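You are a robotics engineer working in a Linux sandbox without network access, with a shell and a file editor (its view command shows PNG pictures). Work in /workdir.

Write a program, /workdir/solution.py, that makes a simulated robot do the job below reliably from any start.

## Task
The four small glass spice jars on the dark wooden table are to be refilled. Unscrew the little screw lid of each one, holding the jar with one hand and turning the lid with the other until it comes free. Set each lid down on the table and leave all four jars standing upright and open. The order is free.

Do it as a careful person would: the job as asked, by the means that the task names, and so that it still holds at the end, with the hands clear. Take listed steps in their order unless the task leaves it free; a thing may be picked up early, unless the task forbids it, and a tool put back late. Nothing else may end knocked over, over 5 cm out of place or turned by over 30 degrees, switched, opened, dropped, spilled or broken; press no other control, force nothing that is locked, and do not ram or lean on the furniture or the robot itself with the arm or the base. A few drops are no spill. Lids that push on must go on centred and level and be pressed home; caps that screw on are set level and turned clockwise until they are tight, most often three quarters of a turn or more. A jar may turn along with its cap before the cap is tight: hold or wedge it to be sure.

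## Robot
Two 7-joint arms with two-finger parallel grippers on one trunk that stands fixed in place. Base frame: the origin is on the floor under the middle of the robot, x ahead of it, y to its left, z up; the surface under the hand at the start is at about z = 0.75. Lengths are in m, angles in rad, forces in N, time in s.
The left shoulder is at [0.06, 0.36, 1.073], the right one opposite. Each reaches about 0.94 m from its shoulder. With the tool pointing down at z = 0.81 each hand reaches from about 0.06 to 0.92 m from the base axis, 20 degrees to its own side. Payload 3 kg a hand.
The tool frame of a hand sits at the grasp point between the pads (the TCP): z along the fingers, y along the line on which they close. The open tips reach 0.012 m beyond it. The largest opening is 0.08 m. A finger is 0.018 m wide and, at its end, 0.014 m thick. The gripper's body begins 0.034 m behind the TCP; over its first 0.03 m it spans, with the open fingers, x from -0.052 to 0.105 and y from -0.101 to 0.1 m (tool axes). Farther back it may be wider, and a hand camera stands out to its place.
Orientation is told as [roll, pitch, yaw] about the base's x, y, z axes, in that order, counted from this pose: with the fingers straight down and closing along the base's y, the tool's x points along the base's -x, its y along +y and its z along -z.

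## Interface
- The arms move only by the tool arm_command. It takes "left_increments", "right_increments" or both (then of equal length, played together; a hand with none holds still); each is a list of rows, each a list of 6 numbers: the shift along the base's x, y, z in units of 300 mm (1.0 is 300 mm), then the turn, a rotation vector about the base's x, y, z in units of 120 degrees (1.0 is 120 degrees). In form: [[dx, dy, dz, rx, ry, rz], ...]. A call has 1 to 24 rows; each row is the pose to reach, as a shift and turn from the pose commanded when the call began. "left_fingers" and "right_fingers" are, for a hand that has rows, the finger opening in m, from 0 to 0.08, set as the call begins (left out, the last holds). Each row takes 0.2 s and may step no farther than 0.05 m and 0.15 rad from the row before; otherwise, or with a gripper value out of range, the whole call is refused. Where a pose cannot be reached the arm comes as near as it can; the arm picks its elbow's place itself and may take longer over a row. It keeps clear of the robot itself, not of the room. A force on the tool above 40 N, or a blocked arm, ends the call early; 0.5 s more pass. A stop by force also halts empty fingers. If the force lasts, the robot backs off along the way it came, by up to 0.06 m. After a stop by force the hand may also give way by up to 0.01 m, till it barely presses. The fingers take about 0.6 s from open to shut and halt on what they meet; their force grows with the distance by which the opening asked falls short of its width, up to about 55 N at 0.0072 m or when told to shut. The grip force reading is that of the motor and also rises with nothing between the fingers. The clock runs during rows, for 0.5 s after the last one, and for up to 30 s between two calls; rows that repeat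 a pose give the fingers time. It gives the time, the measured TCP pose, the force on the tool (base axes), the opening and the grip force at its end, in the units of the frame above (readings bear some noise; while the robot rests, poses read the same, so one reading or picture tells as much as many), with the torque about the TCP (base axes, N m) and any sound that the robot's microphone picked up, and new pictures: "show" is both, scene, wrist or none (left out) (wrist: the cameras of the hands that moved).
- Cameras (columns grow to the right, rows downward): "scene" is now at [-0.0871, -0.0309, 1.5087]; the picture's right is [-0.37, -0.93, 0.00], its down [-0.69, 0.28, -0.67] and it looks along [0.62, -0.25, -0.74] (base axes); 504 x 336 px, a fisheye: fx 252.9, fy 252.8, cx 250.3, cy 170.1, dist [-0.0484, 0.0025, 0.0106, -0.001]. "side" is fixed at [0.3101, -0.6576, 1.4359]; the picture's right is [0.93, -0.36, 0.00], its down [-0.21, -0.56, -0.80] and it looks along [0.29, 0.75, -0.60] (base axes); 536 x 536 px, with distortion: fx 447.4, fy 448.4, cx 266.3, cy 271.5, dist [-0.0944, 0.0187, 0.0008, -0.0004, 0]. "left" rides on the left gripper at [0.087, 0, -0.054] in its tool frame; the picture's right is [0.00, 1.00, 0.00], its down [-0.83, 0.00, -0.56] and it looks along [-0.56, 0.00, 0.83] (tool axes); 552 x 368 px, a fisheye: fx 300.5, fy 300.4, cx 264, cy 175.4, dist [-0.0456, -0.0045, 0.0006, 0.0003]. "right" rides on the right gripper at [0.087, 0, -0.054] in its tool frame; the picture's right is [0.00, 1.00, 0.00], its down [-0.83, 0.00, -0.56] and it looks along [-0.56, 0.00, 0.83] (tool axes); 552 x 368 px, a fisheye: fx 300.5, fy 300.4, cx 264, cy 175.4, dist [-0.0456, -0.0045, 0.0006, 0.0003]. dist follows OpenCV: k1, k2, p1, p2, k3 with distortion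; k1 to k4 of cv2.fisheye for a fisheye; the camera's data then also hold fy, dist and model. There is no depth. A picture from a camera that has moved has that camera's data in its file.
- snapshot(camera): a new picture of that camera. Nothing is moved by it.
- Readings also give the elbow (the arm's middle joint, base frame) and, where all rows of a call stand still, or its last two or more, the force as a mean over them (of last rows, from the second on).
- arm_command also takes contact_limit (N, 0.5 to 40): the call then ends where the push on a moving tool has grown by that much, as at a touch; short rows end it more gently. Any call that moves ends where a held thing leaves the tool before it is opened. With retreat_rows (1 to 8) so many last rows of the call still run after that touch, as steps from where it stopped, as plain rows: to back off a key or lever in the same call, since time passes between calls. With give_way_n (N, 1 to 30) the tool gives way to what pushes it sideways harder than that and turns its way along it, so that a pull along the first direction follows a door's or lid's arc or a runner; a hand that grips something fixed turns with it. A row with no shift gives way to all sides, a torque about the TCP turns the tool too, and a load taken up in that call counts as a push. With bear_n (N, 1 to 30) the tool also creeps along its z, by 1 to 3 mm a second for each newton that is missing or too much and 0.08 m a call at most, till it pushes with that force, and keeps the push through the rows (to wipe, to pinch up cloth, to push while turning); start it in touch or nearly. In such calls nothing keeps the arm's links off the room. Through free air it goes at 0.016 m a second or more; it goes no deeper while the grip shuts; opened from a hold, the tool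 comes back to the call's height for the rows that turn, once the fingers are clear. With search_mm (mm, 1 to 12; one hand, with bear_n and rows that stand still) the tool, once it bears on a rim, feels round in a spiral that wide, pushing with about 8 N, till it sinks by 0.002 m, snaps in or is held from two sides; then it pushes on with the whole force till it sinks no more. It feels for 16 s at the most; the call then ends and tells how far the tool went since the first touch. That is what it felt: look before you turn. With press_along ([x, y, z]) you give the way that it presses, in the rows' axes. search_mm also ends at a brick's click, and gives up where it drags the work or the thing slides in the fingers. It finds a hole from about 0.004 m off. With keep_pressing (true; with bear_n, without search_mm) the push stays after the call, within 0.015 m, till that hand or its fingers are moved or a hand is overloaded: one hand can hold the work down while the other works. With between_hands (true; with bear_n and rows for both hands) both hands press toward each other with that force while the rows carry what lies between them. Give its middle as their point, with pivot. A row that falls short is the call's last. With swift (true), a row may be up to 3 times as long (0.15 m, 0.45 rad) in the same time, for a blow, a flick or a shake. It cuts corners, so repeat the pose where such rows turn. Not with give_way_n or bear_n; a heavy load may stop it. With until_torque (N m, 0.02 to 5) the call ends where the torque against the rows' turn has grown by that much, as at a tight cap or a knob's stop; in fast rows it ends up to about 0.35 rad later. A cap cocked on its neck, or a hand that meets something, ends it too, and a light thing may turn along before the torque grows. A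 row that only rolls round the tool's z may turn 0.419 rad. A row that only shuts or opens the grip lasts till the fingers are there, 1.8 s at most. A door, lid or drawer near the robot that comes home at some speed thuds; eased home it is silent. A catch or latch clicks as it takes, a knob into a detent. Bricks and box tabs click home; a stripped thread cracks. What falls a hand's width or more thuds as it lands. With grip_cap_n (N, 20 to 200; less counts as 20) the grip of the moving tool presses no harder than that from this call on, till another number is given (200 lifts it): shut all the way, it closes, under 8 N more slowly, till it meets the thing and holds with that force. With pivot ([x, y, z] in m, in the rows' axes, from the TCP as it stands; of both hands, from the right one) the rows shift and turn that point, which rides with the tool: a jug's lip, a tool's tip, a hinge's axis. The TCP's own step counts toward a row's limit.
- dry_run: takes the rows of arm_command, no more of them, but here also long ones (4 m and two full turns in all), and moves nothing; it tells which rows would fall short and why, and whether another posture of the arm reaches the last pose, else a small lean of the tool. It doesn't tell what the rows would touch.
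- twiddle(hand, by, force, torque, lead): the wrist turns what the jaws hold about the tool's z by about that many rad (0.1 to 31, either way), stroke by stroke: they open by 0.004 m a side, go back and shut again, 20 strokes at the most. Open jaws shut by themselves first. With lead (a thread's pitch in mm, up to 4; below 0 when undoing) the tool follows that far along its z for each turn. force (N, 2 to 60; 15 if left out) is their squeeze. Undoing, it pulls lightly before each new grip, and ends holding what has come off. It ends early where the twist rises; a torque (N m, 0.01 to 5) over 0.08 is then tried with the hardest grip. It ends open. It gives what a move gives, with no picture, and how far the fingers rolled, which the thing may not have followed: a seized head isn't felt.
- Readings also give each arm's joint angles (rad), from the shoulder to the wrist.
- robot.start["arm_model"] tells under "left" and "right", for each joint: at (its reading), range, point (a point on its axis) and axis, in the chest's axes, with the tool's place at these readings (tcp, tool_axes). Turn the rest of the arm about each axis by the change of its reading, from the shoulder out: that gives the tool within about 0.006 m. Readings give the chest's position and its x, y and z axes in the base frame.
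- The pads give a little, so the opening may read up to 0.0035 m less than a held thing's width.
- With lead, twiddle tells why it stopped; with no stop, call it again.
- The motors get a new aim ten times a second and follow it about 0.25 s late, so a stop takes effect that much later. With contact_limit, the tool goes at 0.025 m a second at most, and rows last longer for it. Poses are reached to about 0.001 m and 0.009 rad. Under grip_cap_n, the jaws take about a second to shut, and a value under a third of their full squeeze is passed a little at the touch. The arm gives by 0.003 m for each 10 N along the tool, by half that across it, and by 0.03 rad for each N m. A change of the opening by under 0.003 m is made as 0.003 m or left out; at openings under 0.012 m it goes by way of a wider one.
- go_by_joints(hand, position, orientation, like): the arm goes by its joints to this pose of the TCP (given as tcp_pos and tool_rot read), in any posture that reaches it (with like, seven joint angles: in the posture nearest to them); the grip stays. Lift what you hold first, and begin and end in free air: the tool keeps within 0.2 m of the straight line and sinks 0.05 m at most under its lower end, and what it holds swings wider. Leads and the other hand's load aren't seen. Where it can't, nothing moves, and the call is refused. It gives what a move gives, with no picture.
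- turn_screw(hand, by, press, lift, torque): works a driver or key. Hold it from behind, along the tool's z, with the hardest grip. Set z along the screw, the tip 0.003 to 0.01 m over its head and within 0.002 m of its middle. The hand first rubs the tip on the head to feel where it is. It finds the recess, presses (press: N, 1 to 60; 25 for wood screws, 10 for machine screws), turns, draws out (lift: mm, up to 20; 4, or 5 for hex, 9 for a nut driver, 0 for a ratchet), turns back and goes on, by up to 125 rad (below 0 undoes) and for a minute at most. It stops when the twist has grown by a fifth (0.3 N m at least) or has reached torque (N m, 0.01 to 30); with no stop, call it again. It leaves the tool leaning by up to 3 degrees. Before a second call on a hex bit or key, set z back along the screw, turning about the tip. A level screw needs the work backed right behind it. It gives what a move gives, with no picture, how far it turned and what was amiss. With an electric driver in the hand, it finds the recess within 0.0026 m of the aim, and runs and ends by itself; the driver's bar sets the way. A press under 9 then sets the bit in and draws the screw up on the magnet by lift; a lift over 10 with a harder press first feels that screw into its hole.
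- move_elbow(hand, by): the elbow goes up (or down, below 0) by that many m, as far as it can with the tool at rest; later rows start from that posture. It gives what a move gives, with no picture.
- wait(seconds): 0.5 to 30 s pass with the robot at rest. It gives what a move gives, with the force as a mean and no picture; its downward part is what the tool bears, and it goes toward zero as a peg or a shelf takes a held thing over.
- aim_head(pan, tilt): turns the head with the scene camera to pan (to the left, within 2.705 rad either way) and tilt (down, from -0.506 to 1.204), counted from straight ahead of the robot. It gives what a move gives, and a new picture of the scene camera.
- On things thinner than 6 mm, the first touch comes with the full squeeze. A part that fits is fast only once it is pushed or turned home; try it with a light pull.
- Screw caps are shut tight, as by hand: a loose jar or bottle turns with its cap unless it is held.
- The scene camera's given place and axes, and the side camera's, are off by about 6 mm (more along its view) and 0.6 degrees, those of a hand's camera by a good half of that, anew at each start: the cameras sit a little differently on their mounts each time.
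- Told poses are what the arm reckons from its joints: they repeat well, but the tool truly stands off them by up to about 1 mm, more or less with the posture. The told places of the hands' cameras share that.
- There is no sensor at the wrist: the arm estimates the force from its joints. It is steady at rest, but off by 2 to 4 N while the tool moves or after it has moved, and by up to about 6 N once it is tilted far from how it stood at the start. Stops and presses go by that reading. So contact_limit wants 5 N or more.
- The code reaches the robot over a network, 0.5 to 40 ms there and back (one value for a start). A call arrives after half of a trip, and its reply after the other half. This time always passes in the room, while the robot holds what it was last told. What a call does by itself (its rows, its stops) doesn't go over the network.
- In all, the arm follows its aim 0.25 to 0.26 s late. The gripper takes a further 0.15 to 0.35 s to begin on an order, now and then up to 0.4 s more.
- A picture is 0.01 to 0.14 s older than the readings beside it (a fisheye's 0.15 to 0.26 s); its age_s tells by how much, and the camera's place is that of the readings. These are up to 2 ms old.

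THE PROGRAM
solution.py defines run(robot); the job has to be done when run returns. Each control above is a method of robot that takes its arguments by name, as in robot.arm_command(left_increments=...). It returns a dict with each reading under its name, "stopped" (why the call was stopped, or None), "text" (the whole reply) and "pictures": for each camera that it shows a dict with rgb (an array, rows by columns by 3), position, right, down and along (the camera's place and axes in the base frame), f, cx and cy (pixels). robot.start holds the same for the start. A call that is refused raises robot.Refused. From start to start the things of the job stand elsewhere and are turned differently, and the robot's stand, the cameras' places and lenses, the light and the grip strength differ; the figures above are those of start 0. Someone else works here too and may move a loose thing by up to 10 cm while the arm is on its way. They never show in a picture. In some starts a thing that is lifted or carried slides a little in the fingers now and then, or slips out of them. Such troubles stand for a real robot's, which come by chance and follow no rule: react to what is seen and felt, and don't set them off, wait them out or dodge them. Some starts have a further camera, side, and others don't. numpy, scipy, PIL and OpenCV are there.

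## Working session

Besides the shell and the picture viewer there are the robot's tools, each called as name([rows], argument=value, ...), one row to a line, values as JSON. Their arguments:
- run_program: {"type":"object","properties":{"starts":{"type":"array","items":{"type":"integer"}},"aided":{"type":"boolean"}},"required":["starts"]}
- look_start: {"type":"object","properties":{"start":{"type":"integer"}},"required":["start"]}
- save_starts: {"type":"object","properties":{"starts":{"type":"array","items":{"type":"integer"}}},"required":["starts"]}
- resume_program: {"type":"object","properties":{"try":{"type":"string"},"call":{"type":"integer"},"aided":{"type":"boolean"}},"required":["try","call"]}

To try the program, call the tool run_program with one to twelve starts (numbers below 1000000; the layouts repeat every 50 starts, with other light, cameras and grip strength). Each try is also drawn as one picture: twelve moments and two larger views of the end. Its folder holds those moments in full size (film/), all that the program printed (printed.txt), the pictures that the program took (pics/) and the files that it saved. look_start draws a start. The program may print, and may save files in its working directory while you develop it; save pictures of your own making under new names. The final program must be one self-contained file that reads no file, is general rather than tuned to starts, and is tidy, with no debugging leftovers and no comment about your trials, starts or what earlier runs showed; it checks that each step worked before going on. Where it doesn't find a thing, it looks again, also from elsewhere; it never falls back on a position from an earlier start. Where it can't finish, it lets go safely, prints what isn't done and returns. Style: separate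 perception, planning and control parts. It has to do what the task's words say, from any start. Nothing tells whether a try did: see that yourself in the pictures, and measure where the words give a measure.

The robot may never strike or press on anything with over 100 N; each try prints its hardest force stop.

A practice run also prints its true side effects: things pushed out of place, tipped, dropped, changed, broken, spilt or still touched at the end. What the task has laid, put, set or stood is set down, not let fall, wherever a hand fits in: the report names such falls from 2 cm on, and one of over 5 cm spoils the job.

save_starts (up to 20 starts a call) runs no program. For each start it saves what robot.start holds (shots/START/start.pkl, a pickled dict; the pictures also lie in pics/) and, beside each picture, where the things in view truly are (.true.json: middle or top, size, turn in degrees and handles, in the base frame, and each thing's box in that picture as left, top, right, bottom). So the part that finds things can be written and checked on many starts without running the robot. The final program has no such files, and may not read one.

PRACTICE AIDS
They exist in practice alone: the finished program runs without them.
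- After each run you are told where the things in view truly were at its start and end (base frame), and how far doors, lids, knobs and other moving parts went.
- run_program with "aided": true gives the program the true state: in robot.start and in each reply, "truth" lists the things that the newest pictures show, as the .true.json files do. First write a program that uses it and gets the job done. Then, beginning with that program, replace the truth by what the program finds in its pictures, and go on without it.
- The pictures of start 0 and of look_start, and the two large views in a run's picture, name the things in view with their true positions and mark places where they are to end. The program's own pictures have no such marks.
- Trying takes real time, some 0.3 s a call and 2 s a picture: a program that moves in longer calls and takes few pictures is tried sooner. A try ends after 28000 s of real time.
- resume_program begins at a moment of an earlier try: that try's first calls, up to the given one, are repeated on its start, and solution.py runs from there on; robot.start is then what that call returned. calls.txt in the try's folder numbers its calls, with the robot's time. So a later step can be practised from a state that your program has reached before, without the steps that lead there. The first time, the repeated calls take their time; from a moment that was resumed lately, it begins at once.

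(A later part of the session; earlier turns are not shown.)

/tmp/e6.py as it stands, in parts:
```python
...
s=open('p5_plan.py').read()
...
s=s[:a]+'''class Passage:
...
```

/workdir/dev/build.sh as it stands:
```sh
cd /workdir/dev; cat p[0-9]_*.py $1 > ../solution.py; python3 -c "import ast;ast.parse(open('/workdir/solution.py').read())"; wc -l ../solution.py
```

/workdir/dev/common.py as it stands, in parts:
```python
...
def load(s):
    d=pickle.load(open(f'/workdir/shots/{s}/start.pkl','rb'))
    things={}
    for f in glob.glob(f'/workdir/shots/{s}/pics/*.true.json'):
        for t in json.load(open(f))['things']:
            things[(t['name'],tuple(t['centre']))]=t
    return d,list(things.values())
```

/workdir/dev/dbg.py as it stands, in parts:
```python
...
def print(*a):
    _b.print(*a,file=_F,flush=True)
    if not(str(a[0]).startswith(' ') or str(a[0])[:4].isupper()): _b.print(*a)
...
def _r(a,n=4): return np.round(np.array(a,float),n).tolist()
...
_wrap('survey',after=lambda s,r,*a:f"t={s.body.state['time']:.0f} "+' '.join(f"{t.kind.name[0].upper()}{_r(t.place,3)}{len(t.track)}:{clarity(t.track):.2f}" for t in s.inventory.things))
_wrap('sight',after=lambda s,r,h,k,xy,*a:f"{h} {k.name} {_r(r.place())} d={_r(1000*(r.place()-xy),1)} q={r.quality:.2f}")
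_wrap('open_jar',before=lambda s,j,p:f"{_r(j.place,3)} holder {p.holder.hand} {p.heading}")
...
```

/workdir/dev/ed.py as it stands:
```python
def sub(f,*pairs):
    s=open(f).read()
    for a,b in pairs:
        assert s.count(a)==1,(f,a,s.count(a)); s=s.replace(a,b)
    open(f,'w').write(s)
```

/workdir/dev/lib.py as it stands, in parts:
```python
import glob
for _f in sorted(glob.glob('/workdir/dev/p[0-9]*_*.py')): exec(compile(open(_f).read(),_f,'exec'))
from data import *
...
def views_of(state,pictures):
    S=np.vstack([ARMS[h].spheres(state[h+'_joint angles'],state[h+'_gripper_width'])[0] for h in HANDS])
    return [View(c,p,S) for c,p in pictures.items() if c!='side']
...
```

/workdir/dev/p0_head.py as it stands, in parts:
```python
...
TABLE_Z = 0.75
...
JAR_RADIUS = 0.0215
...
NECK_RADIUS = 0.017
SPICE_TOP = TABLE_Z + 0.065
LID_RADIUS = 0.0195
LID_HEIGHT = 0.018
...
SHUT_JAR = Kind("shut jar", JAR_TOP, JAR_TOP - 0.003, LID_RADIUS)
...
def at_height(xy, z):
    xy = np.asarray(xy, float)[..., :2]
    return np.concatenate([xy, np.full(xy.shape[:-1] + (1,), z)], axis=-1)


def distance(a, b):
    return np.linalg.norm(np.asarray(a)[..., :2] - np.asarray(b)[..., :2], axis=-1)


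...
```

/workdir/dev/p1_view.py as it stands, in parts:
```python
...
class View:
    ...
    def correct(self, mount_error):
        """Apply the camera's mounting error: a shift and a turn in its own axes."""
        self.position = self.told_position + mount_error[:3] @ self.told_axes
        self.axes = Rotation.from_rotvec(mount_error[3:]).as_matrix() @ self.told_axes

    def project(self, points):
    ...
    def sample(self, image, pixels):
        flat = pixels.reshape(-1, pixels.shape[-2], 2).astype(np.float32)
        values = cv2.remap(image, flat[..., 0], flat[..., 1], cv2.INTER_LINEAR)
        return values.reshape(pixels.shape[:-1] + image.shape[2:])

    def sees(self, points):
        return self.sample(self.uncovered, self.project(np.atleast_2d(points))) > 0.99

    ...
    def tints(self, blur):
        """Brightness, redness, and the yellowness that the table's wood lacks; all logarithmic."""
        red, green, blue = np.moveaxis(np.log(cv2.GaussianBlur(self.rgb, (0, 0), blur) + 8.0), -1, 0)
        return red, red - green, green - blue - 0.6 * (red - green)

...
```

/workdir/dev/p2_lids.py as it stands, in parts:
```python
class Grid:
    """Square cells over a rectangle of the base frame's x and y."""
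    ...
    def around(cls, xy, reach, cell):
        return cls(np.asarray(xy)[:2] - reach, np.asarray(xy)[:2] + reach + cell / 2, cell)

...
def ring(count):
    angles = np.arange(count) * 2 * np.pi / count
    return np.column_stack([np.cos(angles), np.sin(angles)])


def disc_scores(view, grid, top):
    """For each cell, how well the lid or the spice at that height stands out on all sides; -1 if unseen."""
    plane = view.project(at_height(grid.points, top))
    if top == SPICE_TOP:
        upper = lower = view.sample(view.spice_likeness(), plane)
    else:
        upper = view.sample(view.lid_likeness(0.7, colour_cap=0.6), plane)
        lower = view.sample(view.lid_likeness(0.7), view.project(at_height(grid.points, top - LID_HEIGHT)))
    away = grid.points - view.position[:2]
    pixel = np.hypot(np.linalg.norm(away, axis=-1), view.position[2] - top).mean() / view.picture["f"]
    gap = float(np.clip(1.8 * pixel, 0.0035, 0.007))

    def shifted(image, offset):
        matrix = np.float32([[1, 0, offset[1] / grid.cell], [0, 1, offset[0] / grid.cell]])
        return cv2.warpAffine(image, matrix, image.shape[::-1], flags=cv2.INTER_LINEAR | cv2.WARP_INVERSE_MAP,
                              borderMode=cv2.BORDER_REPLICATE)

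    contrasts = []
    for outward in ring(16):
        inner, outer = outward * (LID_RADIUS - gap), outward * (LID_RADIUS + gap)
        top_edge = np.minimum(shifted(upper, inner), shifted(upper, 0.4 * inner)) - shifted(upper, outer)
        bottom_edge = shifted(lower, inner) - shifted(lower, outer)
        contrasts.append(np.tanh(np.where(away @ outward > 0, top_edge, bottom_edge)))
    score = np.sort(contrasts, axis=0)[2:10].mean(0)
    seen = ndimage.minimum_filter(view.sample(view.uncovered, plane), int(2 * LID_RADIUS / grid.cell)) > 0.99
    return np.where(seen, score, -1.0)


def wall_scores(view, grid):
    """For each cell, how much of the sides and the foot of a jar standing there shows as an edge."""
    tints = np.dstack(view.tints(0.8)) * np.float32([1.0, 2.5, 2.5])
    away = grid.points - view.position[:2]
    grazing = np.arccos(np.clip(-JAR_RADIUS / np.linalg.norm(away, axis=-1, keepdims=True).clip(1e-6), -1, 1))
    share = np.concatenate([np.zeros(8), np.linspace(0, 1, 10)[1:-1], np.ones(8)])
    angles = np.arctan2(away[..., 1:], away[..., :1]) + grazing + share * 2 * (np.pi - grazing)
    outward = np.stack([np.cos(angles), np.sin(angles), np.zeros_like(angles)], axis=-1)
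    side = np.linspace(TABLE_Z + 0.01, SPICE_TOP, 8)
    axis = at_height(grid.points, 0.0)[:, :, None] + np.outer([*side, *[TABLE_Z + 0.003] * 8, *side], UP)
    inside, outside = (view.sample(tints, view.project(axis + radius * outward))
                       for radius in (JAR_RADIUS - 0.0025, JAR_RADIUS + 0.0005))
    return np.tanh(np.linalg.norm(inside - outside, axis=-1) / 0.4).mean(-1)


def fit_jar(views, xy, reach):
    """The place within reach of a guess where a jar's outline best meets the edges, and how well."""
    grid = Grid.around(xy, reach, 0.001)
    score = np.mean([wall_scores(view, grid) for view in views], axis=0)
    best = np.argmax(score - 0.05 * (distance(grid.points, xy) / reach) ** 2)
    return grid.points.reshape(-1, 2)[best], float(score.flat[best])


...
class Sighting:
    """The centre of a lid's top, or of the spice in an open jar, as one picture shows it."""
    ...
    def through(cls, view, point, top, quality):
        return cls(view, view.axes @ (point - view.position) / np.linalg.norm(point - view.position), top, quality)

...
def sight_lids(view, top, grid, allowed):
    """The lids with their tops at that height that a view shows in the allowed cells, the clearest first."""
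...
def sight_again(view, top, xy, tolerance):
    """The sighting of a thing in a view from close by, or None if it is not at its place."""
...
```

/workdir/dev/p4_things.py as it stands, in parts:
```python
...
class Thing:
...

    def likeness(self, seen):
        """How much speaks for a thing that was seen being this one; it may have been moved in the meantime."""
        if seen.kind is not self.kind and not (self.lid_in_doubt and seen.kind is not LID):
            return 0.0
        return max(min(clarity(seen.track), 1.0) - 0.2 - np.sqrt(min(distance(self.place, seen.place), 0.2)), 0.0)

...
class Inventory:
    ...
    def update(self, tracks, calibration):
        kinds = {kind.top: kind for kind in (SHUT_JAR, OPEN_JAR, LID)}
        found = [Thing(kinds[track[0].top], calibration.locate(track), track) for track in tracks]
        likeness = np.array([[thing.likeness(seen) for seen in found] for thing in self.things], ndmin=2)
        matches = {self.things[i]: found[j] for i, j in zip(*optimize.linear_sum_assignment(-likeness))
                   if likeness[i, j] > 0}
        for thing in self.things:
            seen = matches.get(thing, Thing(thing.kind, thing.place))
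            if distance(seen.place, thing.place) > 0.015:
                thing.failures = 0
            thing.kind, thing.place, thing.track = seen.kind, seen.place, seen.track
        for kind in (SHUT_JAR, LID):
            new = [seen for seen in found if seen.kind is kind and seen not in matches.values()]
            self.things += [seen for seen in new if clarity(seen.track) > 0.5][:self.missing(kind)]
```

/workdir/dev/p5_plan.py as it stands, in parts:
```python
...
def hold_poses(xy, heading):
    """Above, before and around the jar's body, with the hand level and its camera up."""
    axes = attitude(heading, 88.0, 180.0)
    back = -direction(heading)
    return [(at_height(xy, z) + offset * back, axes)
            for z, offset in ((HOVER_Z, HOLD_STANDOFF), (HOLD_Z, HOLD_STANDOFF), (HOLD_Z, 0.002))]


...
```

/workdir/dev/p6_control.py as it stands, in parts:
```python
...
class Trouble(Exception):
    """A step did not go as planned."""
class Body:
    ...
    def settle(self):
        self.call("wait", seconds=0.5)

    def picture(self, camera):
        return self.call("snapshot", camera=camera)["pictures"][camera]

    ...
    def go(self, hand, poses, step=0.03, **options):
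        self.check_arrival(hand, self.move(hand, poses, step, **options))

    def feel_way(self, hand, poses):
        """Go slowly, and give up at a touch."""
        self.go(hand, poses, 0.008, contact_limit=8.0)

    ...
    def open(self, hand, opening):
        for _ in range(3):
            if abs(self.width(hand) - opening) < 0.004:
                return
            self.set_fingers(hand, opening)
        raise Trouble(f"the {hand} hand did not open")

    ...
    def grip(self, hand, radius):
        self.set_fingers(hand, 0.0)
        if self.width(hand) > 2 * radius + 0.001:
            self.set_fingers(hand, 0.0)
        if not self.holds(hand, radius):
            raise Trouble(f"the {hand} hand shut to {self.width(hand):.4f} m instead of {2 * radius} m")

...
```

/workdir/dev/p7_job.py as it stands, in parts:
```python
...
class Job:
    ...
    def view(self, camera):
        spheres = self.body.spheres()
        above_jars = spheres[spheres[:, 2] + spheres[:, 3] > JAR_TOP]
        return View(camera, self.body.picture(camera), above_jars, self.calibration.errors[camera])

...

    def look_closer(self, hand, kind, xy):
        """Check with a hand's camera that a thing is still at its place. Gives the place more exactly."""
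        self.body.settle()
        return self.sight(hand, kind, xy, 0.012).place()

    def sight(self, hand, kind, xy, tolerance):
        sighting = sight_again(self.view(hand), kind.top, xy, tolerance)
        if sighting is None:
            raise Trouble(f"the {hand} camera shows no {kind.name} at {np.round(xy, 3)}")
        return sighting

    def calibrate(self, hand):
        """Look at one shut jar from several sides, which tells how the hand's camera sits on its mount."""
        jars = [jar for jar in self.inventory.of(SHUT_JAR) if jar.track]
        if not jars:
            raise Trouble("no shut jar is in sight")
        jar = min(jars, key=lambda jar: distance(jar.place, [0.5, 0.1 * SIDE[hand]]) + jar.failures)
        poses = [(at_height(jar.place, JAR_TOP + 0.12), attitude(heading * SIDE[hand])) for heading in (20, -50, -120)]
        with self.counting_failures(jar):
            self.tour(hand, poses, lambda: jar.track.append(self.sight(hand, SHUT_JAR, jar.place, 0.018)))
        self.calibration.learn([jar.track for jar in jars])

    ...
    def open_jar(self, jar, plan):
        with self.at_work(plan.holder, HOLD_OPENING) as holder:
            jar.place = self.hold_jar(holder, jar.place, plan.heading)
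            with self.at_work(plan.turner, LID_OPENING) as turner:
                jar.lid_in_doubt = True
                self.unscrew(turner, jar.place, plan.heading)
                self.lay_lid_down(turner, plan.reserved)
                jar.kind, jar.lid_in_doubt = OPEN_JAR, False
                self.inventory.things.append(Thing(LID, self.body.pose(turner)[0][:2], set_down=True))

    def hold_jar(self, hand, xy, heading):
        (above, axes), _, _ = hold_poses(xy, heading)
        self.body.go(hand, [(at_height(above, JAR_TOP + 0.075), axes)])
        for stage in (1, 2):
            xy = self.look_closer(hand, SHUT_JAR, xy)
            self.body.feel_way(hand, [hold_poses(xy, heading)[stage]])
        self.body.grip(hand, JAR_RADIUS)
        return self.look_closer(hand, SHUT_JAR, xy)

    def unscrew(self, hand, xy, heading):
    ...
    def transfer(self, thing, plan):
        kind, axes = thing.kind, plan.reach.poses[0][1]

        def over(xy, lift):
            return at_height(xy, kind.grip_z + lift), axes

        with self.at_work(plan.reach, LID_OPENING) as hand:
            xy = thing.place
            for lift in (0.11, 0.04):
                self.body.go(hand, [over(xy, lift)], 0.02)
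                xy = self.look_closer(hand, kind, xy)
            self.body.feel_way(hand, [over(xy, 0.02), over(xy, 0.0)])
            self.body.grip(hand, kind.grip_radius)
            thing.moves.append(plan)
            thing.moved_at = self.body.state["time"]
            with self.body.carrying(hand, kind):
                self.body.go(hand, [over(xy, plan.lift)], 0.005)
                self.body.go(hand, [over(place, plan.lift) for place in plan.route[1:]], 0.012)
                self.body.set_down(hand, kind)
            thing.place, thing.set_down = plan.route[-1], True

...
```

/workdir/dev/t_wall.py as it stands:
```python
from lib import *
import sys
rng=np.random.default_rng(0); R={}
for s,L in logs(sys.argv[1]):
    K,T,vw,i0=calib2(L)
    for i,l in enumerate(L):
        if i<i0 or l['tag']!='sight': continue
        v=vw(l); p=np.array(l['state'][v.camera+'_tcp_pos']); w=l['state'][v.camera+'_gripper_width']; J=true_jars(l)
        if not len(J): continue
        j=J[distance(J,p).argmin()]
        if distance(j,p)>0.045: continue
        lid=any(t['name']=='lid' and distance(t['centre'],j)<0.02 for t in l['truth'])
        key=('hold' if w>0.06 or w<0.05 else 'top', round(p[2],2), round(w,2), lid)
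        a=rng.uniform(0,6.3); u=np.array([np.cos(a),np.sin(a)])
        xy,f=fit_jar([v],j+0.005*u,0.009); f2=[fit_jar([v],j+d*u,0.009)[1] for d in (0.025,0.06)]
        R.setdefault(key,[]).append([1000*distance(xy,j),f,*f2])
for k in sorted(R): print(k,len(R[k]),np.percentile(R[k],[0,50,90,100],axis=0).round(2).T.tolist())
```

```bash
cd /workdir/dev && cat > /tmp/e7.py <<'EOF'
import sys; sys.path.insert(0,'/workdir/dev')
from ed import sub
sub('p2_lids.py',
('''    return np.tanh(np.linalg.norm(inside - outside, axis=-1) / 0.4).mean(-1)
''','''    seen = view.sees(axis + (JAR_RADIUS + 0.002) * outward) & view.sees(axis + (JAR_RADIUS - 0.004) * outward)
    return (seen * np.tanh(np.linalg.norm(inside - outside, axis=-1) / 0.4)).sum(-1) / seen.sum(-1).clip(12)


def rim_scores(view, grid):
    """For each cell, how well the thin speckled ring of an open jar's rim shows there."""
    rims = at_height(grid.points, RIM_TOP)
    per_mm = 0.001 * view.picture["f"] / np.linalg.norm(rims - view.position, axis=-1).mean()
    brightness = view.tints(0.6)[0]
    detail = cv2.GaussianBlur(np.abs(brightness - cv2.GaussianBlur(brightness, (0, 0), per_mm)), (0, 0), per_mm / 2)
    inside, on, outside = (view.sample(detail, view.project(rims[:, :, None] + at_height(radius * ring(32), 0.0)))
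                           for radius in NECK_RADIUS + np.array([-0.006, -0.001, 0.004]))
    return np.sort(np.tanh((on - (inside + outside) / 2) / 0.05), axis=-1)[..., :24].mean(-1)
'''),
('''    if top == SPICE_TOP:
        place, fit = fit_jar([view], xy, tolerance / 2)
        return Sighting.through(view, at_height(place, top), top, fit) if fit > 0.5 else None
    grid = Grid.around(xy, 0.06, 0.0015)
    sightings = sight_lids(view, top, grid, distance(grid.points, xy) < 0.03)
''','''    if top == SPICE_TOP:
        grid = Grid.around(xy, 0.03, 0.001)
        peaks = grid.peaks(rim_scores(view, grid) + 0.5 * wall_scores(view, grid), 0.45, 0.03)
        sightings = [Sighting.through(view, at_height(place, top), top, score) for score, place in peaks]
    else:
        grid = Grid.around(xy, 0.06, 0.0015)
        sightings = sight_lids(view, top, grid, distance(grid.points, xy) < 0.03)
'''))
sub('p0_head.py',('SPICE_TOP = TABLE_Z + 0.065\n','RIM_TOP = TABLE_Z + 0.0995\nSPICE_TOP = TABLE_Z + 0.065\n'))
sub('p4_things.py',
('''    def likeness(self, seen):''','''    def lid_may_sit_askew(self):
        return self.kind is SHUT_JAR and self.lid_in_doubt

    def likeness(self, seen):'''),
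('''            if distance(seen.place, thing.place) > 0.015:
                thing.failures = 0
            thing.kind, thing.place, thing.track = seen.kind, seen.place, seen.track
''','''            thing.kind, thing.track = seen.kind, seen.track
            if distance(seen.place, thing.place) > 0.015:
                thing.place, thing.failures = seen.place, 0
            elif not thing.lid_may_sit_askew():
                thing.place = seen.place
'''))
sub('p7_job.py',
('''    def look_closer(self, hand, kind, xy):
        """Check with a hand's camera that a thing is still at its place. Gives the place more exactly."""
        self.body.settle()
        return self.sight(hand, kind, xy, 0.012).place()

    def sight(self, hand, kind, xy, tolerance):
        sighting = sight_again(self.view(hand), kind.top, xy, tolerance)
        if sighting is None:
            raise Trouble(f"the {hand} camera shows no {kind.name} at {np.round(xy, 3)}")
        return sighting
''','''    def sight(self, hand, thing, tolerance):
        sighting = sight_again(self.view(hand), thing.kind.top, thing.place, tolerance)
        if sighting is None:
            raise Trouble(f"the {hand} camera does not show {thing}")
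        return sighting

    def look_closer(self, hand, thing):
        """Check with a hand's camera that a thing is still at its place, and note the place more exactly."""
        self.body.settle()
        if not thing.lid_may_sit_askew():
            thing.place = self.sight(hand, thing, 0.012).place()
        elif fit_jar([self.view(hand)], thing.place, 0.004)[1] < 0.3:
            raise Trouble(f"the {hand} camera does not show the glass of {thing}")
'''),
('self.sight(hand, SHUT_JAR, jar.place, 0.018)','self.sight(hand, jar, 0.018)'),
('jar.place = self.hold_jar(holder, jar.place, plan.heading)','self.hold_jar(holder, jar, plan.heading)'),
('''    def hold_jar(self, hand, xy, heading):
        (above, axes), _, _ = hold_poses(xy, heading)
''','''    def hold_jar(self, hand, jar, heading):
        (above, axes), _, _ = hold_poses(jar.place, heading)
'''),
('''            xy = self.look_closer(hand, SHUT_JAR, xy)
            self.body.feel_way(hand, [hold_poses(xy, heading)[stage]])
        self.body.grip(hand, JAR_RADIUS)
        return self.look_closer(hand, SHUT_JAR, xy)
''','''            self.look_closer(hand, jar)
            self.body.feel_way(hand, [hold_poses(jar.place, heading)[stage]])
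        self.body.grip(hand, JAR_RADIUS)
        if not jar.lid_may_sit_askew():
            self.look_closer(hand, jar)
'''),
('''            xy = thing.place
            for lift in (0.11, 0.04):
                self.body.go(hand, [over(xy, lift)], 0.02)
                xy = self.look_closer(hand, kind, xy)
            self.body.feel_way(hand, [over(xy, 0.02), over(xy, 0.0)])
''','''            camera_dip = max(-axes[2, 0], 0.0)
            self.body.go(hand, [over(thing.place, 0.11 - 0.06 * camera_dip)], 0.02)
            self.look_closer(hand, thing)
            self.body.feel_way(hand, [over(thing.place, 0.04), over(thing.place, 0.0)])
'''),
('self.body.go(hand, [over(xy, plan.lift)], 0.005)','self.body.go(hand, [over(thing.place, plan.lift)], 0.005)'))
sub('dbg.py',('''lambda s,r,h,k,xy,*a:f"{h} {k.name} {_r(r.place())} d={_r(1000*(r.place()-xy),1)}''','''lambda s,r,h,t,*a:f"{h} {t.kind.name} {_r(r.place())} d={_r(1000*(r.place()-t.place),1)}'''))
EOF
python3 /tmp/e7.py; cat > /tmp/t.py <<'EOF'
import sys; sys.path.insert(0,'/workdir/dev')
from lib import *
D=pickle.load(open('open.pkl','rb')); R=[]
for l,e,j,p in D:
    v=views_of(l['state'],l['pictures'])[0]; v.correct(e); s=sight_again(v,SPICE_TOP,j+0.003,0.012)
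    R.append((round(float(p[2]),2),s and round(1000*float(distance(s.place(),j))),s and round(float(s.quality),2)))
print(sorted(R,key=lambda r:r[0]))
EOF
python3 /tmp/t.py; sed -i 's/fit_jar(\[v\],j+0.005\*u,0.009)/fit_jar([v],j+0.002*u,0.004)/; s/fit_jar(\[v\],j+d\*u,0.009)/fit_jar([v],j+d*u,0.004)/' t_wall.py; python3 t_wall.py '012' | cut -c1-170; sh build.sh dbg.py
```

```text
[(0.89, 1, 0.95), (0.89, 1, 0.88), (0.89, 1, 1.07), (0.89, 1, 0.81), (0.89, 0, 0.79), (0.89, 2, 0.88), (0.89, 3, 0.76), (0.89, 2, 0.78), (0.89, 1, 0.69), (0.89, 6, 0.86), (0.89, 1, 0.94), (0.89, 2, 1.05), (0.89, 3, 0.96), (0.89, 2, 1.09), (0.89, 2, 0.78), (0.89, 4, 0.88), (0.89, 0, 0.98), (0.89, 2, 0.83), (0.89, 1, 1.06), (0.89, 0, 1.12), (0.89, 1, 0.46), (0.89, 2, 0.8), (0.89, 4, 0.66), (0.96, 2, 0.98), (0.96, 2, 0.77), (0.96, 1, 0.97), (0.96, 1, 0.78), (0.96, 0, 0.81), (0.96, 2, 0.77), (0.96, 3, 1.09), (0.96, 2, 1.02), (0.96, 3, 0.72), (0.96, 4, 0.92), (0.96, 3, 0.85), (0.96, 1, 0.82), (0.96, 2, 0.82), (0.96, 0, 0.83), (0.96, 1, 0.82), (0.96, 3, 0.88), (0.96, 1, 1.05), (0.96, 2, 0.95), (0.96, 1, 0.83), (0.96, 1, 0.89), (0.96, 2, 0.69), (0.96, 2, 0.86), (0.96, 5, 0.74)]
('hold', np.float64(0.81), 0.04, True) 16 [[0.0, 1.59, 2.61, 5.16], [0.4, 0.68, 0.75, 0.77], [0.0, 0.48, 0.67, 0.82], [0.0, 0.32, 0.52, 0.59]]
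('hold', np.float64(0.81), 0.07, True) 16 [[0.24, 1.96, 3.29, 4.83], [0.58, 0.78, 0.87, 0.91], [0.2, 0.38, 0.61, 0.74], [0.0, 0.33, 0.63, 0.73]]
('hold', np.float64(0.93), 0.07, True) 16 [[0.5, 2.29, 4.94, 5.81], [0.67, 0.81, 0.93, 0.94], [0.0, 0.44, 0.58, 0.77], [0.0, 0.19, 0.45, 0.58]]
('top', np.float64(0.89), 0.06, False) 8 [[1.0, 1.6, 2.2, 2.4], [0.66, 0.87, 0.9, 0.93], [0.14, 0.3, 0.5, 0.74], [0.16, 0.26, 0.39, 0.44]]
('top', np.float64(0.89), 0.06, True) 7 [[0.65, 1.04, 1.75, 1.93], [0.72, 0.87, 0.92, 0.94], [0.26, 0.31, 0.43, 0.46], [0.12, 0.29, 0.48, 0.61]]
('top', np.float64(0.96), 0.06, False) 8 [[0.52, 1.31, 2.64, 2.99], [0.58, 0.8, 0.87, 0.88], [0.15, 0.32, 0.37, 0.42], [0.11, 0.24, 0.42, 0.58]]
('top', np.float64(0.96), 0.06, True) 7 [[0.59, 1.03, 2.78, 3.63], [0.64, 0.77, 0.88, 0.91], [0.21, 0.35, 0.43, 0.5], [0.13, 0.3, 0.47, 0.47]]
1586 ../solution.py
```

```bash
cd /workdir/dev && sed -i 's/thing.place, 0.004)\[1\] < 0.3:/thing.place, 0.004)[1] < 0.48:/' p7_job.py && sh build.sh dbg.py
```

```text
1586 ../solution.py
```

run_program(starts=[102,108,109,112,115,117,118,123,134,137], aided=true)

```text
start 102: the program ran to its end; ended at 410 s after 251 calls; force stops 0; side effects: none; picture: runs/014_start102/film.png
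truly, at the start (base frame, m): spice jar middle [0.518, 0.038, 0.8], turned -114.0 degrees; spice jar middle [0.498, -0.246, 0.8], turned 20.0 degrees; spice jar middle [0.438, -0.039, 0.8], turned 49.0 degrees; spice jar middle [0.587, -0.277, 0.8], turned 99.0 degrees; lid middle [0.587, -0.277, 0.844], turned 99.0 degrees; lid middle [0.498, -0.246, 0.844], turned 20.0 degrees; lid middle [0.438, -0.039, 0.844], turned 49.0 degrees; lid middle [0.518, 0.038, 0.844], turned -114.0 degrees
truly, at the end (base frame, m): spice jar middle [0.517, 0.038, 0.8], turned -114.0 degrees; spice jar middle [0.498, -0.247, 0.8], turned 20.0 degrees; spice jar middle [0.438, -0.039, 0.8], turned 47.0 degrees; spice jar middle [0.584, -0.278, 0.8], turned 101.0 degrees; pumpkin middle [0.413, 0.479, 0.837], turned -83.0 degrees
All four jars stand open, and their lids lie on the table.

start 108: the program ran to its end; ended at 554 s after 320 calls; force stops 0; side effects: none; picture: runs/014_start108/film.png
truly, at the start (base frame, m): spice jar middle [0.544, 0.004, 0.8], turned -23.0 degrees; spice jar middle [0.637, -0.02, 0.8], turned -163.0 degrees; spice jar middle [0.758, 0.091, 0.8], turned 141.0 degrees; spice jar middle [0.644, -0.154, 0.8], turned 129.0 degrees; lid middle [0.644, -0.154, 0.844], turned 129.0 degrees; lid middle [0.637, -0.02, 0.844], turned -163.0 degrees; lid middle [0.544, 0.004, 0.844], turned -23.0 degrees; lid middle [0.758, 0.091, 0.844], turned 141.0 degrees; pumpkin middle [0.482, 0.555, 0.837], turned -86.0 degrees; quince middle [0.842, 0.336, 0.795], turned -169.0 degrees
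truly, at the end (base frame, m): spice jar middle [0.543, 0.002, 0.8], turned -16.0 degrees; spice jar middle [0.632, -0.012, 0.8], turned -163.0 degrees; spice jar middle [0.758, 0.089, 0.8], turned 142.0 degrees; spice jar middle [0.643, -0.153, 0.8], turned 129.0 degrees
All four jars stand open, and their lids lie on the table.

start 109: the program ran to its end; ended at 531 s after 326 calls; force stops 0; side effects: none; picture: runs/014_start109/film.png
truly, at the start (base frame, m): spice jar middle [0.579, 0.113, 0.8], turned -135.0 degrees; spice jar middle [0.619, 0.012, 0.8], turned 175.0 degrees; spice jar middle [0.49, 0.108, 0.8], turned 85.0 degrees; spice jar middle [0.716, -0.21, 0.8], turned 64.0 degrees; lid middle [0.716, -0.21, 0.844], turned 64.0 degrees; lid middle [0.579, 0.113, 0.844], turned -135.0 degrees; lid middle [0.49, 0.108, 0.844], turned 85.0 degrees; pumpkin middle [0.511, 0.469, 0.837], turned -86.0 degrees; lid middle [0.619, 0.012, 0.844], turned 175.0 degrees; quince middle [0.872, 0.252, 0.795], turned -169.0 degrees; quince middle [0.864, 0.348, 0.797], turned -152.0 degrees; quince middle [0.858, 0.442, 0.797], turned -50.0 degrees; quince crate middle [0.907, 0.398, 0.8], turned -86.0 degrees; quince middle [0.965, 0.258, 0.797], turned -17.0 degrees; quince middle [0.957, 0.354, 0.799], turned 50.0 degrees; quince middle [0.851, 0.539, 0.797], turned 121.0 degrees
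truly, at the end (base frame, m): spice jar middle [0.581, 0.105, 0.8], turned -126.0 degrees; spice jar middle [0.619, 0.012, 0.8], turned 175.0 degrees; spice jar middle [0.489, 0.108, 0.8], turned 84.0 degrees; spice jar middle [0.68, -0.2, 0.8], turned 64.0 degrees
Looking again, because the right hand did not arrive: stopped in row 4 (right hand): the held thing left the tool; the commanded pose is now the measured one.
All four jars stand open, and their lids lie on the table.

start 112: the program ran to its end; ended at 439 s after 269 calls; force stops 0; side effects: none; picture: runs/014_start112/film.png
truly, at the start (base frame, m): spice jar middle [0.598, 0.118, 0.8], turned 40.0 degrees; spice jar middle [0.446, -0.025, 0.8], turned 179.0 degrees; spice jar middle [0.636, 0.252, 0.8], turned 179.0 degrees; spice jar middle [0.705, -0.227, 0.8], turned 156.0 degrees; lid middle [0.636, 0.252, 0.844], turned 179.0 degrees; lid middle [0.446, -0.025, 0.844], turned 179.0 degrees; lid middle [0.598, 0.118, 0.844], turned 40.0 degrees; lid middle [0.705, -0.227, 0.844], turned 156.0 degrees; pumpkin middle [0.531, 0.478, 0.837], turned -90.0 degrees; quince middle [0.874, 0.331, 0.797], turned -157.0 degrees; quince middle [0.875, 0.235, 0.795], turned -173.0 degrees; quince middle [0.875, 0.425, 0.797], turned -55.0 degrees; quince crate middle [0.921, 0.378, 0.8], turned -90.0 degrees; quince middle [0.875, 0.522, 0.797], turned 117.0 degrees; quince middle [0.967, 0.331, 0.799], turned 46.0 degrees; quince middle [0.968, 0.234, 0.797], turned -21.0 degrees
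truly, at the end (base frame, m): spice jar middle [0.598, 0.117, 0.8], turned 44.0 degrees; spice jar middle [0.446, -0.025, 0.8], turned 179.0 degrees; spice jar middle [0.6, 0.24, 0.8], turned 179.0 degrees; spice jar middle [0.704, -0.227, 0.8], turned 157.0 degrees
All four jars stand open, and their lids lie on the table.

start 115: the program ran to its end; ended at 601 s after 352 calls; force stops 0; side effects: none; picture: runs/014_start115/film.png
truly, at the start (base frame, m): spice jar middle [0.533, 0.283, 0.8], turned -98.0 degrees; spice jar middle [0.545, 0.21, 0.8], turned 95.0 degrees; spice jar middle [0.545, 0.098, 0.8], turned 93.0 degrees; spice jar middle [0.646, 0.252, 0.8], turned -136.0 degrees; lid middle [0.545, 0.098, 0.844], turned 93.0 degrees; pumpkin middle [0.473, 0.541, 0.837], turned -87.0 degrees; lid middle [0.533, 0.283, 0.844], turned -98.0 degrees; lid middle [0.545, 0.21, 0.844], turned 95.0 degrees; lid middle [0.646, 0.252, 0.844], turned -136.0 degrees; quince middle [0.819, 0.508, 0.797], turned -51.0 degrees; quince middle [0.824, 0.414, 0.797], turned -153.0 degrees; quince middle [0.814, 0.605, 0.797], turned 120.0 degrees; quince middle [0.831, 0.318, 0.795], turned -170.0 degrees; quince crate middle [0.868, 0.464, 0.8], turned -87.0 degrees; walnut middle [0.849, 0.061, 0.772], turned -94.0 degrees; walnut middle [0.853, -0.021, 0.771], turned -177.0 degrees
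truly, at the end (base frame, m): spice jar middle [0.502, 0.283, 0.8], turned -98.0 degrees; spice jar middle [0.547, 0.21, 0.8], turned 92.0 degrees; spice jar middle [0.545, 0.097, 0.8], turned 93.0 degrees; spice jar middle [0.654, 0.238, 0.8], turned -135.0 degrees
Looking again, because the left hand did not arrive: stopped in row 7 (left hand): the held thing left the tool; the commanded pose is now the measured one.
All four jars stand open, and their lids lie on the table.

start 117: the program ran to its end; ended at 790 s after 458 calls; force stops 0; side effects: spice jar tipped; spice jar was pushed out of place; picture: runs/014_start117/film.png
truly, at the start (base frame, m): spice jar middle [0.505, 0.385, 0.8], turned 86.0 degrees; spice jar middle [0.598, 0.035, 0.8], turned -2.0 degrees; spice jar middle [0.505, 0.18, 0.8], turned 137.0 degrees; spice jar middle [0.588, 0.238, 0.8], turned 166.0 degrees; pumpkin middle [0.421, 0.525, 0.837], turned -85.0 degrees; lid middle [0.505, 0.385, 0.844], turned 86.0 degrees; lid middle [0.598, 0.035, 0.844], turned -2.0 degrees; lid middle [0.505, 0.18, 0.844], turned 137.0 degrees; lid middle [0.588, 0.238, 0.844], turned 166.0 degrees; quince middle [0.768, 0.502, 0.797], turned -50.0 degrees; quince middle [0.759, 0.599, 0.797], turned 122.0 degrees; quince middle [0.775, 0.408, 0.797], turned -152.0 degrees; walnut middle [0.817, -0.026, 0.771], turned -175.0 degrees; walnut middle [0.811, 0.057, 0.772], turned -92.0 degrees; walnut middle [0.833, -0.071, 0.771], turned 34.0 degrees; quince crate middle [0.818, 0.459, 0.8], turned -85.0 degrees
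truly, at the end (base frame, m): spice jar middle [0.41, 0.201, 0.771], turned -102.0 degrees; spice jar middle [0.598, 0.033, 0.8], turned 4.0 degrees; spice jar middle [0.49, 0.155, 0.8], turned 136.0 degrees; spice jar middle [0.59, 0.237, 0.8], turned 168.0 degrees
Looking again, because the left hand did not arrive: stopped in row 9 (left hand): the held thing left the tool; the commanded pose is now the measured one.
Looking again, because the right hand did not arrive: stopped in row 13 (right hand): the force on the tool changed by as much as was asked; the commanded pose now lies on the row's line, as far along as the tool got.
Looking again, because the right hand did not arrive: stopped in row 13 (right hand): the force on the tool changed by as much as was asked; the commanded pose now lies on the row's line, as far along as the tool got.
Looking again, because there is no place for the lid.
Not done: the shut jar at x = 0.50, y = 0.38 is no longer seen.

start 118: the program ran to its end; ended at 661 s after 385 calls; force stops 0; side effects: none; picture: runs/014_start118/film.png
truly, at the start (base frame, m): spice jar middle [0.567, 0.115, 0.8], turned -165.0 degrees; spice jar middle [0.67, 0.077, 0.8], turned 42.0 degrees; spice jar middle [0.511, 0.261, 0.8], turned -64.0 degrees; spice jar middle [0.768, 0.07, 0.8], turned 95.0 degrees; lid middle [0.511, 0.261, 0.844], turned -64.0 degrees; lid middle [0.567, 0.115, 0.844], turned -165.0 degrees; pumpkin middle [0.52, 0.48, 0.837], turned -88.0 degrees; lid middle [0.67, 0.077, 0.844], turned 42.0 degrees; lid middle [0.768, 0.07, 0.844], turned 95.0 degrees; walnut middle [0.883, -0.093, 0.771], turned -178.0 degrees; walnut middle [0.897, -0.139, 0.771], turned 31.0 degrees; walnut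 middle [0.882, -0.01, 0.772], turned -96.0 degrees; walnut middle [0.919, -0.062, 0.771], turned 30.0 degrees; quince middle [0.867, 0.343, 0.797], turned -155.0 degrees; walnut middle [0.901, 0.032, 0.771], turned -77.0 degrees; quince middle [0.871, 0.247, 0.795], turned -171.0 degrees
truly, at the end (base frame, m): spice jar middle [0.567, 0.114, 0.8], turned -165.0 degrees; spice jar middle [0.67, 0.075, 0.8], turned 41.0 degrees; spice jar middle [0.514, 0.244, 0.8], turned -62.0 degrees; spice jar middle [0.768, 0.071, 0.8], turned 95.0 degrees
Looking again, because the left hand did not arrive: stopped in row 6 (left hand): the held thing left the tool; the commanded pose is now the measured one.
Looking again, because the lid slid out of the left hand.
Looking again, because the right camera does not show the shut jar at x = 0.57, y = 0.12.
All four jars stand open, and their lids lie on the table.

start 123: the program ran to its end; ended at 477 s after 289 calls; force stops 0; side effects: none; picture: runs/014_start123/film.png
truly, at the start (base frame, m): spice jar middle [0.408, 0.082, 0.8], turned -146.0 degrees; spice jar middle [0.489, -0.278, 0.8], turned -80.0 degrees; spice jar middle [0.801, -0.215, 0.8], turned 77.0 degrees; spice jar middle [0.661, -0.272, 0.8], turned 67.0 degrees; lid middle [0.489, -0.278, 0.844], turned -80.0 degrees; lid middle [0.408, 0.082, 0.844], turned -146.0 degrees; lid middle [0.661, -0.272, 0.844], turned 67.0 degrees; lid middle [0.801, -0.215, 0.844], turned 77.0 degrees
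truly, at the end (base frame, m): spice jar middle [0.407, 0.082, 0.8], turned -146.0 degrees; spice jar middle [0.489, -0.278, 0.8], turned -80.0 degrees; spice jar middle [0.803, -0.214, 0.8], turned 77.0 degrees; spice jar middle [0.661, -0.272, 0.8], turned 67.0 degrees
All four jars stand open, and their lids lie on the table.

start 134: the program ran to its end; ended at 693 s after 386 calls; force stops 0; side effects: none; picture: runs/014_start134/film.png
truly, at the start (base frame, m): spice jar middle [0.553, 0.056, 0.8], turned 176.0 degrees; spice jar middle [0.62, 0.165, 0.8], turned -108.0 degrees; spice jar middle [0.687, 0.481, 0.8], turned 62.0 degrees; spice jar middle [0.693, 0.324, 0.8], turned 143.0 degrees; lid middle [0.553, 0.056, 0.844], turned 176.0 degrees; lid middle [0.62, 0.165, 0.844], turned -108.0 degrees; pumpkin middle [0.503, 0.484, 0.837], turned -85.0 degrees; lid middle [0.687, 0.481, 0.844], turned 62.0 degrees; lid middle [0.693, 0.324, 0.844], turned 143.0 degrees; walnut middle [0.889, 0.012, 0.772], turned -93.0 degrees; walnut middle [0.895, -0.07, 0.771], turned -176.0 degrees; walnut middle [0.906, 0.055, 0.771], turned -74.0 degrees; walnut middle [0.931, 0.013, 0.771], turned -166.0 degrees; walnut middle [0.929, -0.038, 0.771], turned 33.0 degrees; walnut middle [0.91, -0.116, 0.771], turned 34.0 degrees; walnut crate middle [0.952, -0.002, 0.785], turned -85.0 degrees
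truly, at the end (base frame, m): spice jar middle [0.552, 0.056, 0.8], turned -175.0 degrees; spice jar middle [0.622, 0.166, 0.8], turned -109.0 degrees; spice jar middle [0.685, 0.483, 0.8], turned 66.0 degrees; spice jar middle [0.694, 0.318, 0.8], turned 138.0 degrees
Looking again, because the right hand did not arrive: stopped in row 13 (right hand): the held thing left the tool; the commanded pose is now the measured one.
All four jars stand open, and their lids lie on the table.

start 137: the program ran to its end; ended at 418 s after 253 calls; force stops 0; side effects: none; picture: runs/014_start137/film.png
truly, at the start (base frame, m): spice jar middle [0.573, -0.061, 0.8], turned -27.0 degrees; spice jar middle [0.399, -0.045, 0.8], turned 70.0 degrees; spice jar middle [0.663, -0.124, 0.8], turned -115.0 degrees; spice jar middle [0.65, -0.034, 0.8], turned -172.0 degrees; lid middle [0.663, -0.124, 0.844], turned -115.0 degrees; lid middle [0.573, -0.061, 0.844], turned -27.0 degrees; lid middle [0.65, -0.034, 0.844], turned -172.0 degrees; lid middle [0.399, -0.045, 0.844], turned 70.0 degrees; quince middle [0.816, 0.284, 0.795], turned -168.0 degrees; quince middle [0.806, 0.379, 0.797], turned -152.0 degrees; walnut middle [0.859, 0.071, 0.771], turned -73.0 degrees; quince middle [0.909, 0.291, 0.797], turned -16.0 degrees; walnut middle [0.842, 0.028, 0.772], turned -92.0 degrees; walnut middle [0.899, 0.119, 0.772], turned 73.0 degrees; quince middle [0.799, 0.473, 0.797], turned -50.0 degrees; quince middle [0.899, 0.387, 0.799], turned 51.0 degrees
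truly, at the end (base frame, m): spice jar middle [0.573, -0.061, 0.8], turned -25.0 degrees; spice jar middle [0.399, -0.046, 0.8], turned 70.0 degrees; spice jar middle [0.663, -0.124, 0.8], turned -115.0 degrees; spice jar middle [0.65, -0.034, 0.8], turned -172.0 degrees; pumpkin middle [0.452, 0.496, 0.837], turned -85.0 degrees
All four jars stand open, and their lids lie on the table.
```

```bash
cd /workdir/runs && for s in 109 115 117 118 134; do echo "== $s"; grep -B4 -A7 "stopped in row.*left the tool; the commanded pose is now the measured one $" 014_start$s/trace.txt | grep -v "Looking\|rest go_" | sed -E 's/ oF=.* ow=[0-9.]+//; s/Tz=[-0-9.]+ //; s/; the commanded pose is now the measured one//' | cut -c1-190 | awk 'NR<=5 || /truth/'; grep -B12 "left the tool; the commanded pose is now the measured one $" 014_start$s/trace.txt | grep TRANSFER; done; grep -c TRANSFER 014_*/trace.txt | tr '\n' ' '
```

```text
== 109
    t=474.5 transfer arm r p=[0.5192, -0.0017, 0.9582] F=[-0.1, -1.0, 2.6] w=0.0563  
SIGHT right open jar [0.519, 0.0] d=[0.0, 2.0] q=0.90
    t=480.5 transfer arm r p=[0.5191, -0.0001, 0.848] F=[0.3, -1.4, 1.5] w=0.0563  
    t=481.6 transfer arm r p=[0.5192, -0.0003, 0.8479] F=[0.3, -1.5, 1.6] w=0.033  
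    t=483.2 transfer arm r p=[0.5195, -0.0, 0.8662] F=[-0.9, -0.5, -0.5] w=0.0 stopped in row 4 (right hand): the held thing left the tool 
    truth [('s', [0.52, -0.001, 0.8], 0), ('s', [0.619, 0.012, 0.8], 0), ('s', [0.489, 0.108, 0.8], 0), ('s', [0.68, -0.2, 0.8], 0)]
TRANSFER right open jar lift 0.018 [0.519, -0.002] -> [0.578, 0.106] z-axis [0.0, 0.0, -1.0]
== 115
SIGHT left open jar [0.677, 0.2] d=[-3.0, 0.0] q=1.00
    t=577.1 transfer arm l p=[0.6767, 0.2, 0.8479] F=[1.9, 1.9, -1.3] w=0.056  
    t=578.8 transfer arm l p=[0.6767, 0.1999, 0.848] F=[1.9, 1.7, -1.2] w=0.0323  
    t=580.1 transfer arm l p=[0.6764, 0.2, 0.8663] F=[0.8, -0.3, -4.7] w=0.0323  
    t=581.9 transfer arm l p=[0.6471, 0.2519, 0.8664] F=[1.8, 0.7, -1.2] w=0.0222 stopped in row 7 (left hand): the held thing left the tool 
    truth [('s', [0.502, 0.283, 0.8], 0), ('s', [0.547, 0.21, 0.8], 0), ('s', [0.545, 0.097, 0.8], 0), ('s', [0.654, 0.238, 0.8], 0)]
TRANSFER left open jar lift 0.018 [0.68, 0.2] -> [0.647, 0.252] z-axis [0.0, 0.0, -1.0]
== 117
SIGHT left shut jar [0.5041, 0.3847] d=[-0.2, -0.0] q=0.40
    t=56.1 transfer arm l p=[0.5043, 0.3844, 0.8502] F=[-0.9, -0.7, -0.9] w=0.056  
    t=58.0 transfer arm l p=[0.5042, 0.3845, 0.8502] F=[-1.0, -0.1, -1.0] w=0.038  
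    t=59.3 transfer arm l p=[0.504, 0.3848, 0.8687] F=[0.2, -0.1, -3.8] w=0.038  
    t=61.8 transfer arm l p=[0.4436, 0.323, 0.8686] F=[0.6, -1.5, -2.7] w=0.0 stopped in row 9 (left hand): the held thing left the tool 
    truth [('s', [0.385, 0.207, 0.772], 90), ('s', [0.598, 0.035, 0.8], 0), ('s', [0.505, 0.18, 0.8], 0), ('s', [0.588, 0.238, 0.8], 0), ('l', [0.505, 0.18, 0.844], 0), ('l', [0.588, 0.238, 
TRANSFER left shut jar lift 0.018 [0.504, 0.385] -> [0.4, -0.08] z-axis [-0.26, 0.22, -0.94]
== 118
SIGHT left shut jar [0.5107, 0.2605] d=[-0.5, 0.7] q=0.51
    t=90.6 transfer arm l p=[0.511, 0.2609, 0.8499] F=[1.1, -0.5, -0.1] w=0.0562  
    t=92.4 transfer arm l p=[0.5109, 0.261, 0.8498] F=[0.8, -0.4, -0.1] w=0.0378  
    t=93.8 transfer arm l p=[0.5104, 0.2607, 0.8675] F=[0.9, 1.8, -2.2] w=0.0378  
    t=95.2 transfer arm l p=[0.5453, 0.2262, 0.8678] F=[0.4, 0.7, -0.4] w=0.0 stopped in row 6 (left hand): the held thing left the tool 
    truth [('s', [0.567, 0.115, 0.8], 0), ('s', [0.67, 0.077, 0.8], 0), ('s', [0.529, 0.239, 0.8], 0), ('s', [0.441, 0.201, 0.8], 0), ('l', [0.441, 0.201, 0.844], 0), ('l', [0.529, 0.239, 0.
TRANSFER left shut jar lift 0.018 [0.511, 0.26] -> [0.52, -0.24] z-axis [0.0, 0.0, -1.0]
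== 134
SIGHT right shut jar [0.62, 0.1649] d=[0.4, -0.7] q=0.40
    t=131.7 transfer arm r p=[0.62, 0.1648, 0.8501] F=[0.0, -0.4, 1.2] w=0.056  
    t=133.4 transfer arm r p=[0.6201, 0.1648, 0.85] F=[0.0, -0.3, 1.2] w=0.0382  
    t=134.7 transfer arm r p=[0.6199, 0.1644, 0.8677] F=[-0.4, -0.2, -2.2] w=0.0382  
    t=137.7 transfer arm r p=[0.6399, 0.0519, 0.8676] F=[-1.2, -0.9, 0.1] w=0.0281 stopped in row 13 (right hand): the held thing left the tool 
    truth [('s', [0.553, 0.056, 0.8], 0), ('s', [0.64, 0.073, 0.8], 0), ('s', [0.56, 0.241, 0.8], 0), ('s', [0.6, -0.08, 0.8], 0), ('l', [0.56, 0.241, 0.844], 0)]
TRANSFER right shut jar lift 0.018 [0.62, 0.166] -> [0.68, -0.16] z-axis [0.0, 0.0, -1.0]
014_start102/trace.txt:0 014_start108/trace.txt:4 014_start109/trace.txt:4 014_start112/trace.txt:1 014_start115/trace.txt:5 014_start117/trace.txt:4 014_start118/trace.txt:6 014_start123/trace.txt:2 014_start134/trace.txt:7 014_start137/trace.txt:0 
```

```bash
cd /workdir/runs && echo 118; grep -B9 -A3 "lid slid out" 014_start118/trace.txt | sed -E 's/ oF=.* ow=[0-9.]+//; s/Tz=[-0-9.]+ //; s/; the commanded pose is now the measured one//' | cut -c1-230 | tail -3; grep "lay_lid.*left the tool" 014_*/trace.txt | cut -c1-300; echo 117;  grep  "^SURVEY\|^TRANSFER\|^OPEN_JAR\|^Looking" 014_start117/trace.txt | cut -c1-150 | sed -n '3,14p'
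```

```text
118
    truth [('s', [0.567, 0.115, 0.8], 0), ('s', [0.67, 0.077, 0.8], 0), ('s', [0.52, -0.241, 0.8], 0), ('s', [0.441, 0.201, 0.8], 0), ('l', [0.441, 0.201, 0.844], 0)]
    t=229.2 survey arm l p=[0.42, 0.1199, 1.0996] F=[1.1, 0.0, 0.5] w=0.0563  
    t=234.2 survey arm l p=[0.5805, 0.2499, 1.1197] F=[1.7, -1.0, 0.1] w=0.0563  
014_start118/trace.txt:    t=210.2 lay_lid_down arm l p=[0.5601, -0.0803, 0.8863] F=[1.5, -0.8, -0.7] Tz=0.09 w=0.0 oF=[-0.7, -0.6, 0.6] ow=0.0414 stopped in row 9 (left hand): the held thing left the tool; the commanded pose is now the measured one ['heard: thud']
117
SURVEY t=39 S[0.504, 0.18]3:2.06 S[0.597, 0.035]3:1.96 S[0.588, 0.238]3:1.93 S[0.504, 0.385]3:1.40
TRANSFER left shut jar lift 0.018 [0.504, 0.385] -> [0.4, -0.08] z-axis [-0.26, 0.22, -0.94]
Looking again, because the left hand did not arrive: stopped in row 9 (left hand): the held thing left the tool; the commanded pose is now the measure
SURVEY t=95 S[0.504, 0.18]7:2.25 S[0.597, 0.035]7:2.06 S[0.588, 0.237]6:2.02 S[0.504, 0.385]0:0.00
TRANSFER left shut jar lift 0.018 [0.588, 0.237] -> [0.4, -0.08] z-axis [0.0, 0.0, -1.0]
SURVEY t=155 S[0.504, 0.18]7:2.24 S[0.597, 0.035]7:2.08 S[0.401, -0.082]5:2.18 S[0.504, 0.385]0:0.00
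OPEN_JAR [0.401, -0.082] holder right 80.0
SURVEY t=273 S[0.504, 0.18]7:2.12 S[0.598, 0.035]7:2.06 O[0.403, -0.085]5:1.15 S[0.504, 0.385]0:0.00 L[0.419, 0.04]6:2.19
OPEN_JAR [0.504, 0.18] holder right 0.0
Looking again, because the right hand did not arrive: stopped in row 13 (right hand): the force on the tool changed by as much as was asked; the comma
SURVEY t=316 S[0.504, 0.18]7:2.12 S[0.597, 0.035]7:2.07 O[0.403, -0.086]5:1.12 S[0.504, 0.385]0:0.00 L[0.419, 0.04]6:2.22
OPEN_JAR [0.504, 0.18] holder right 10.0
```

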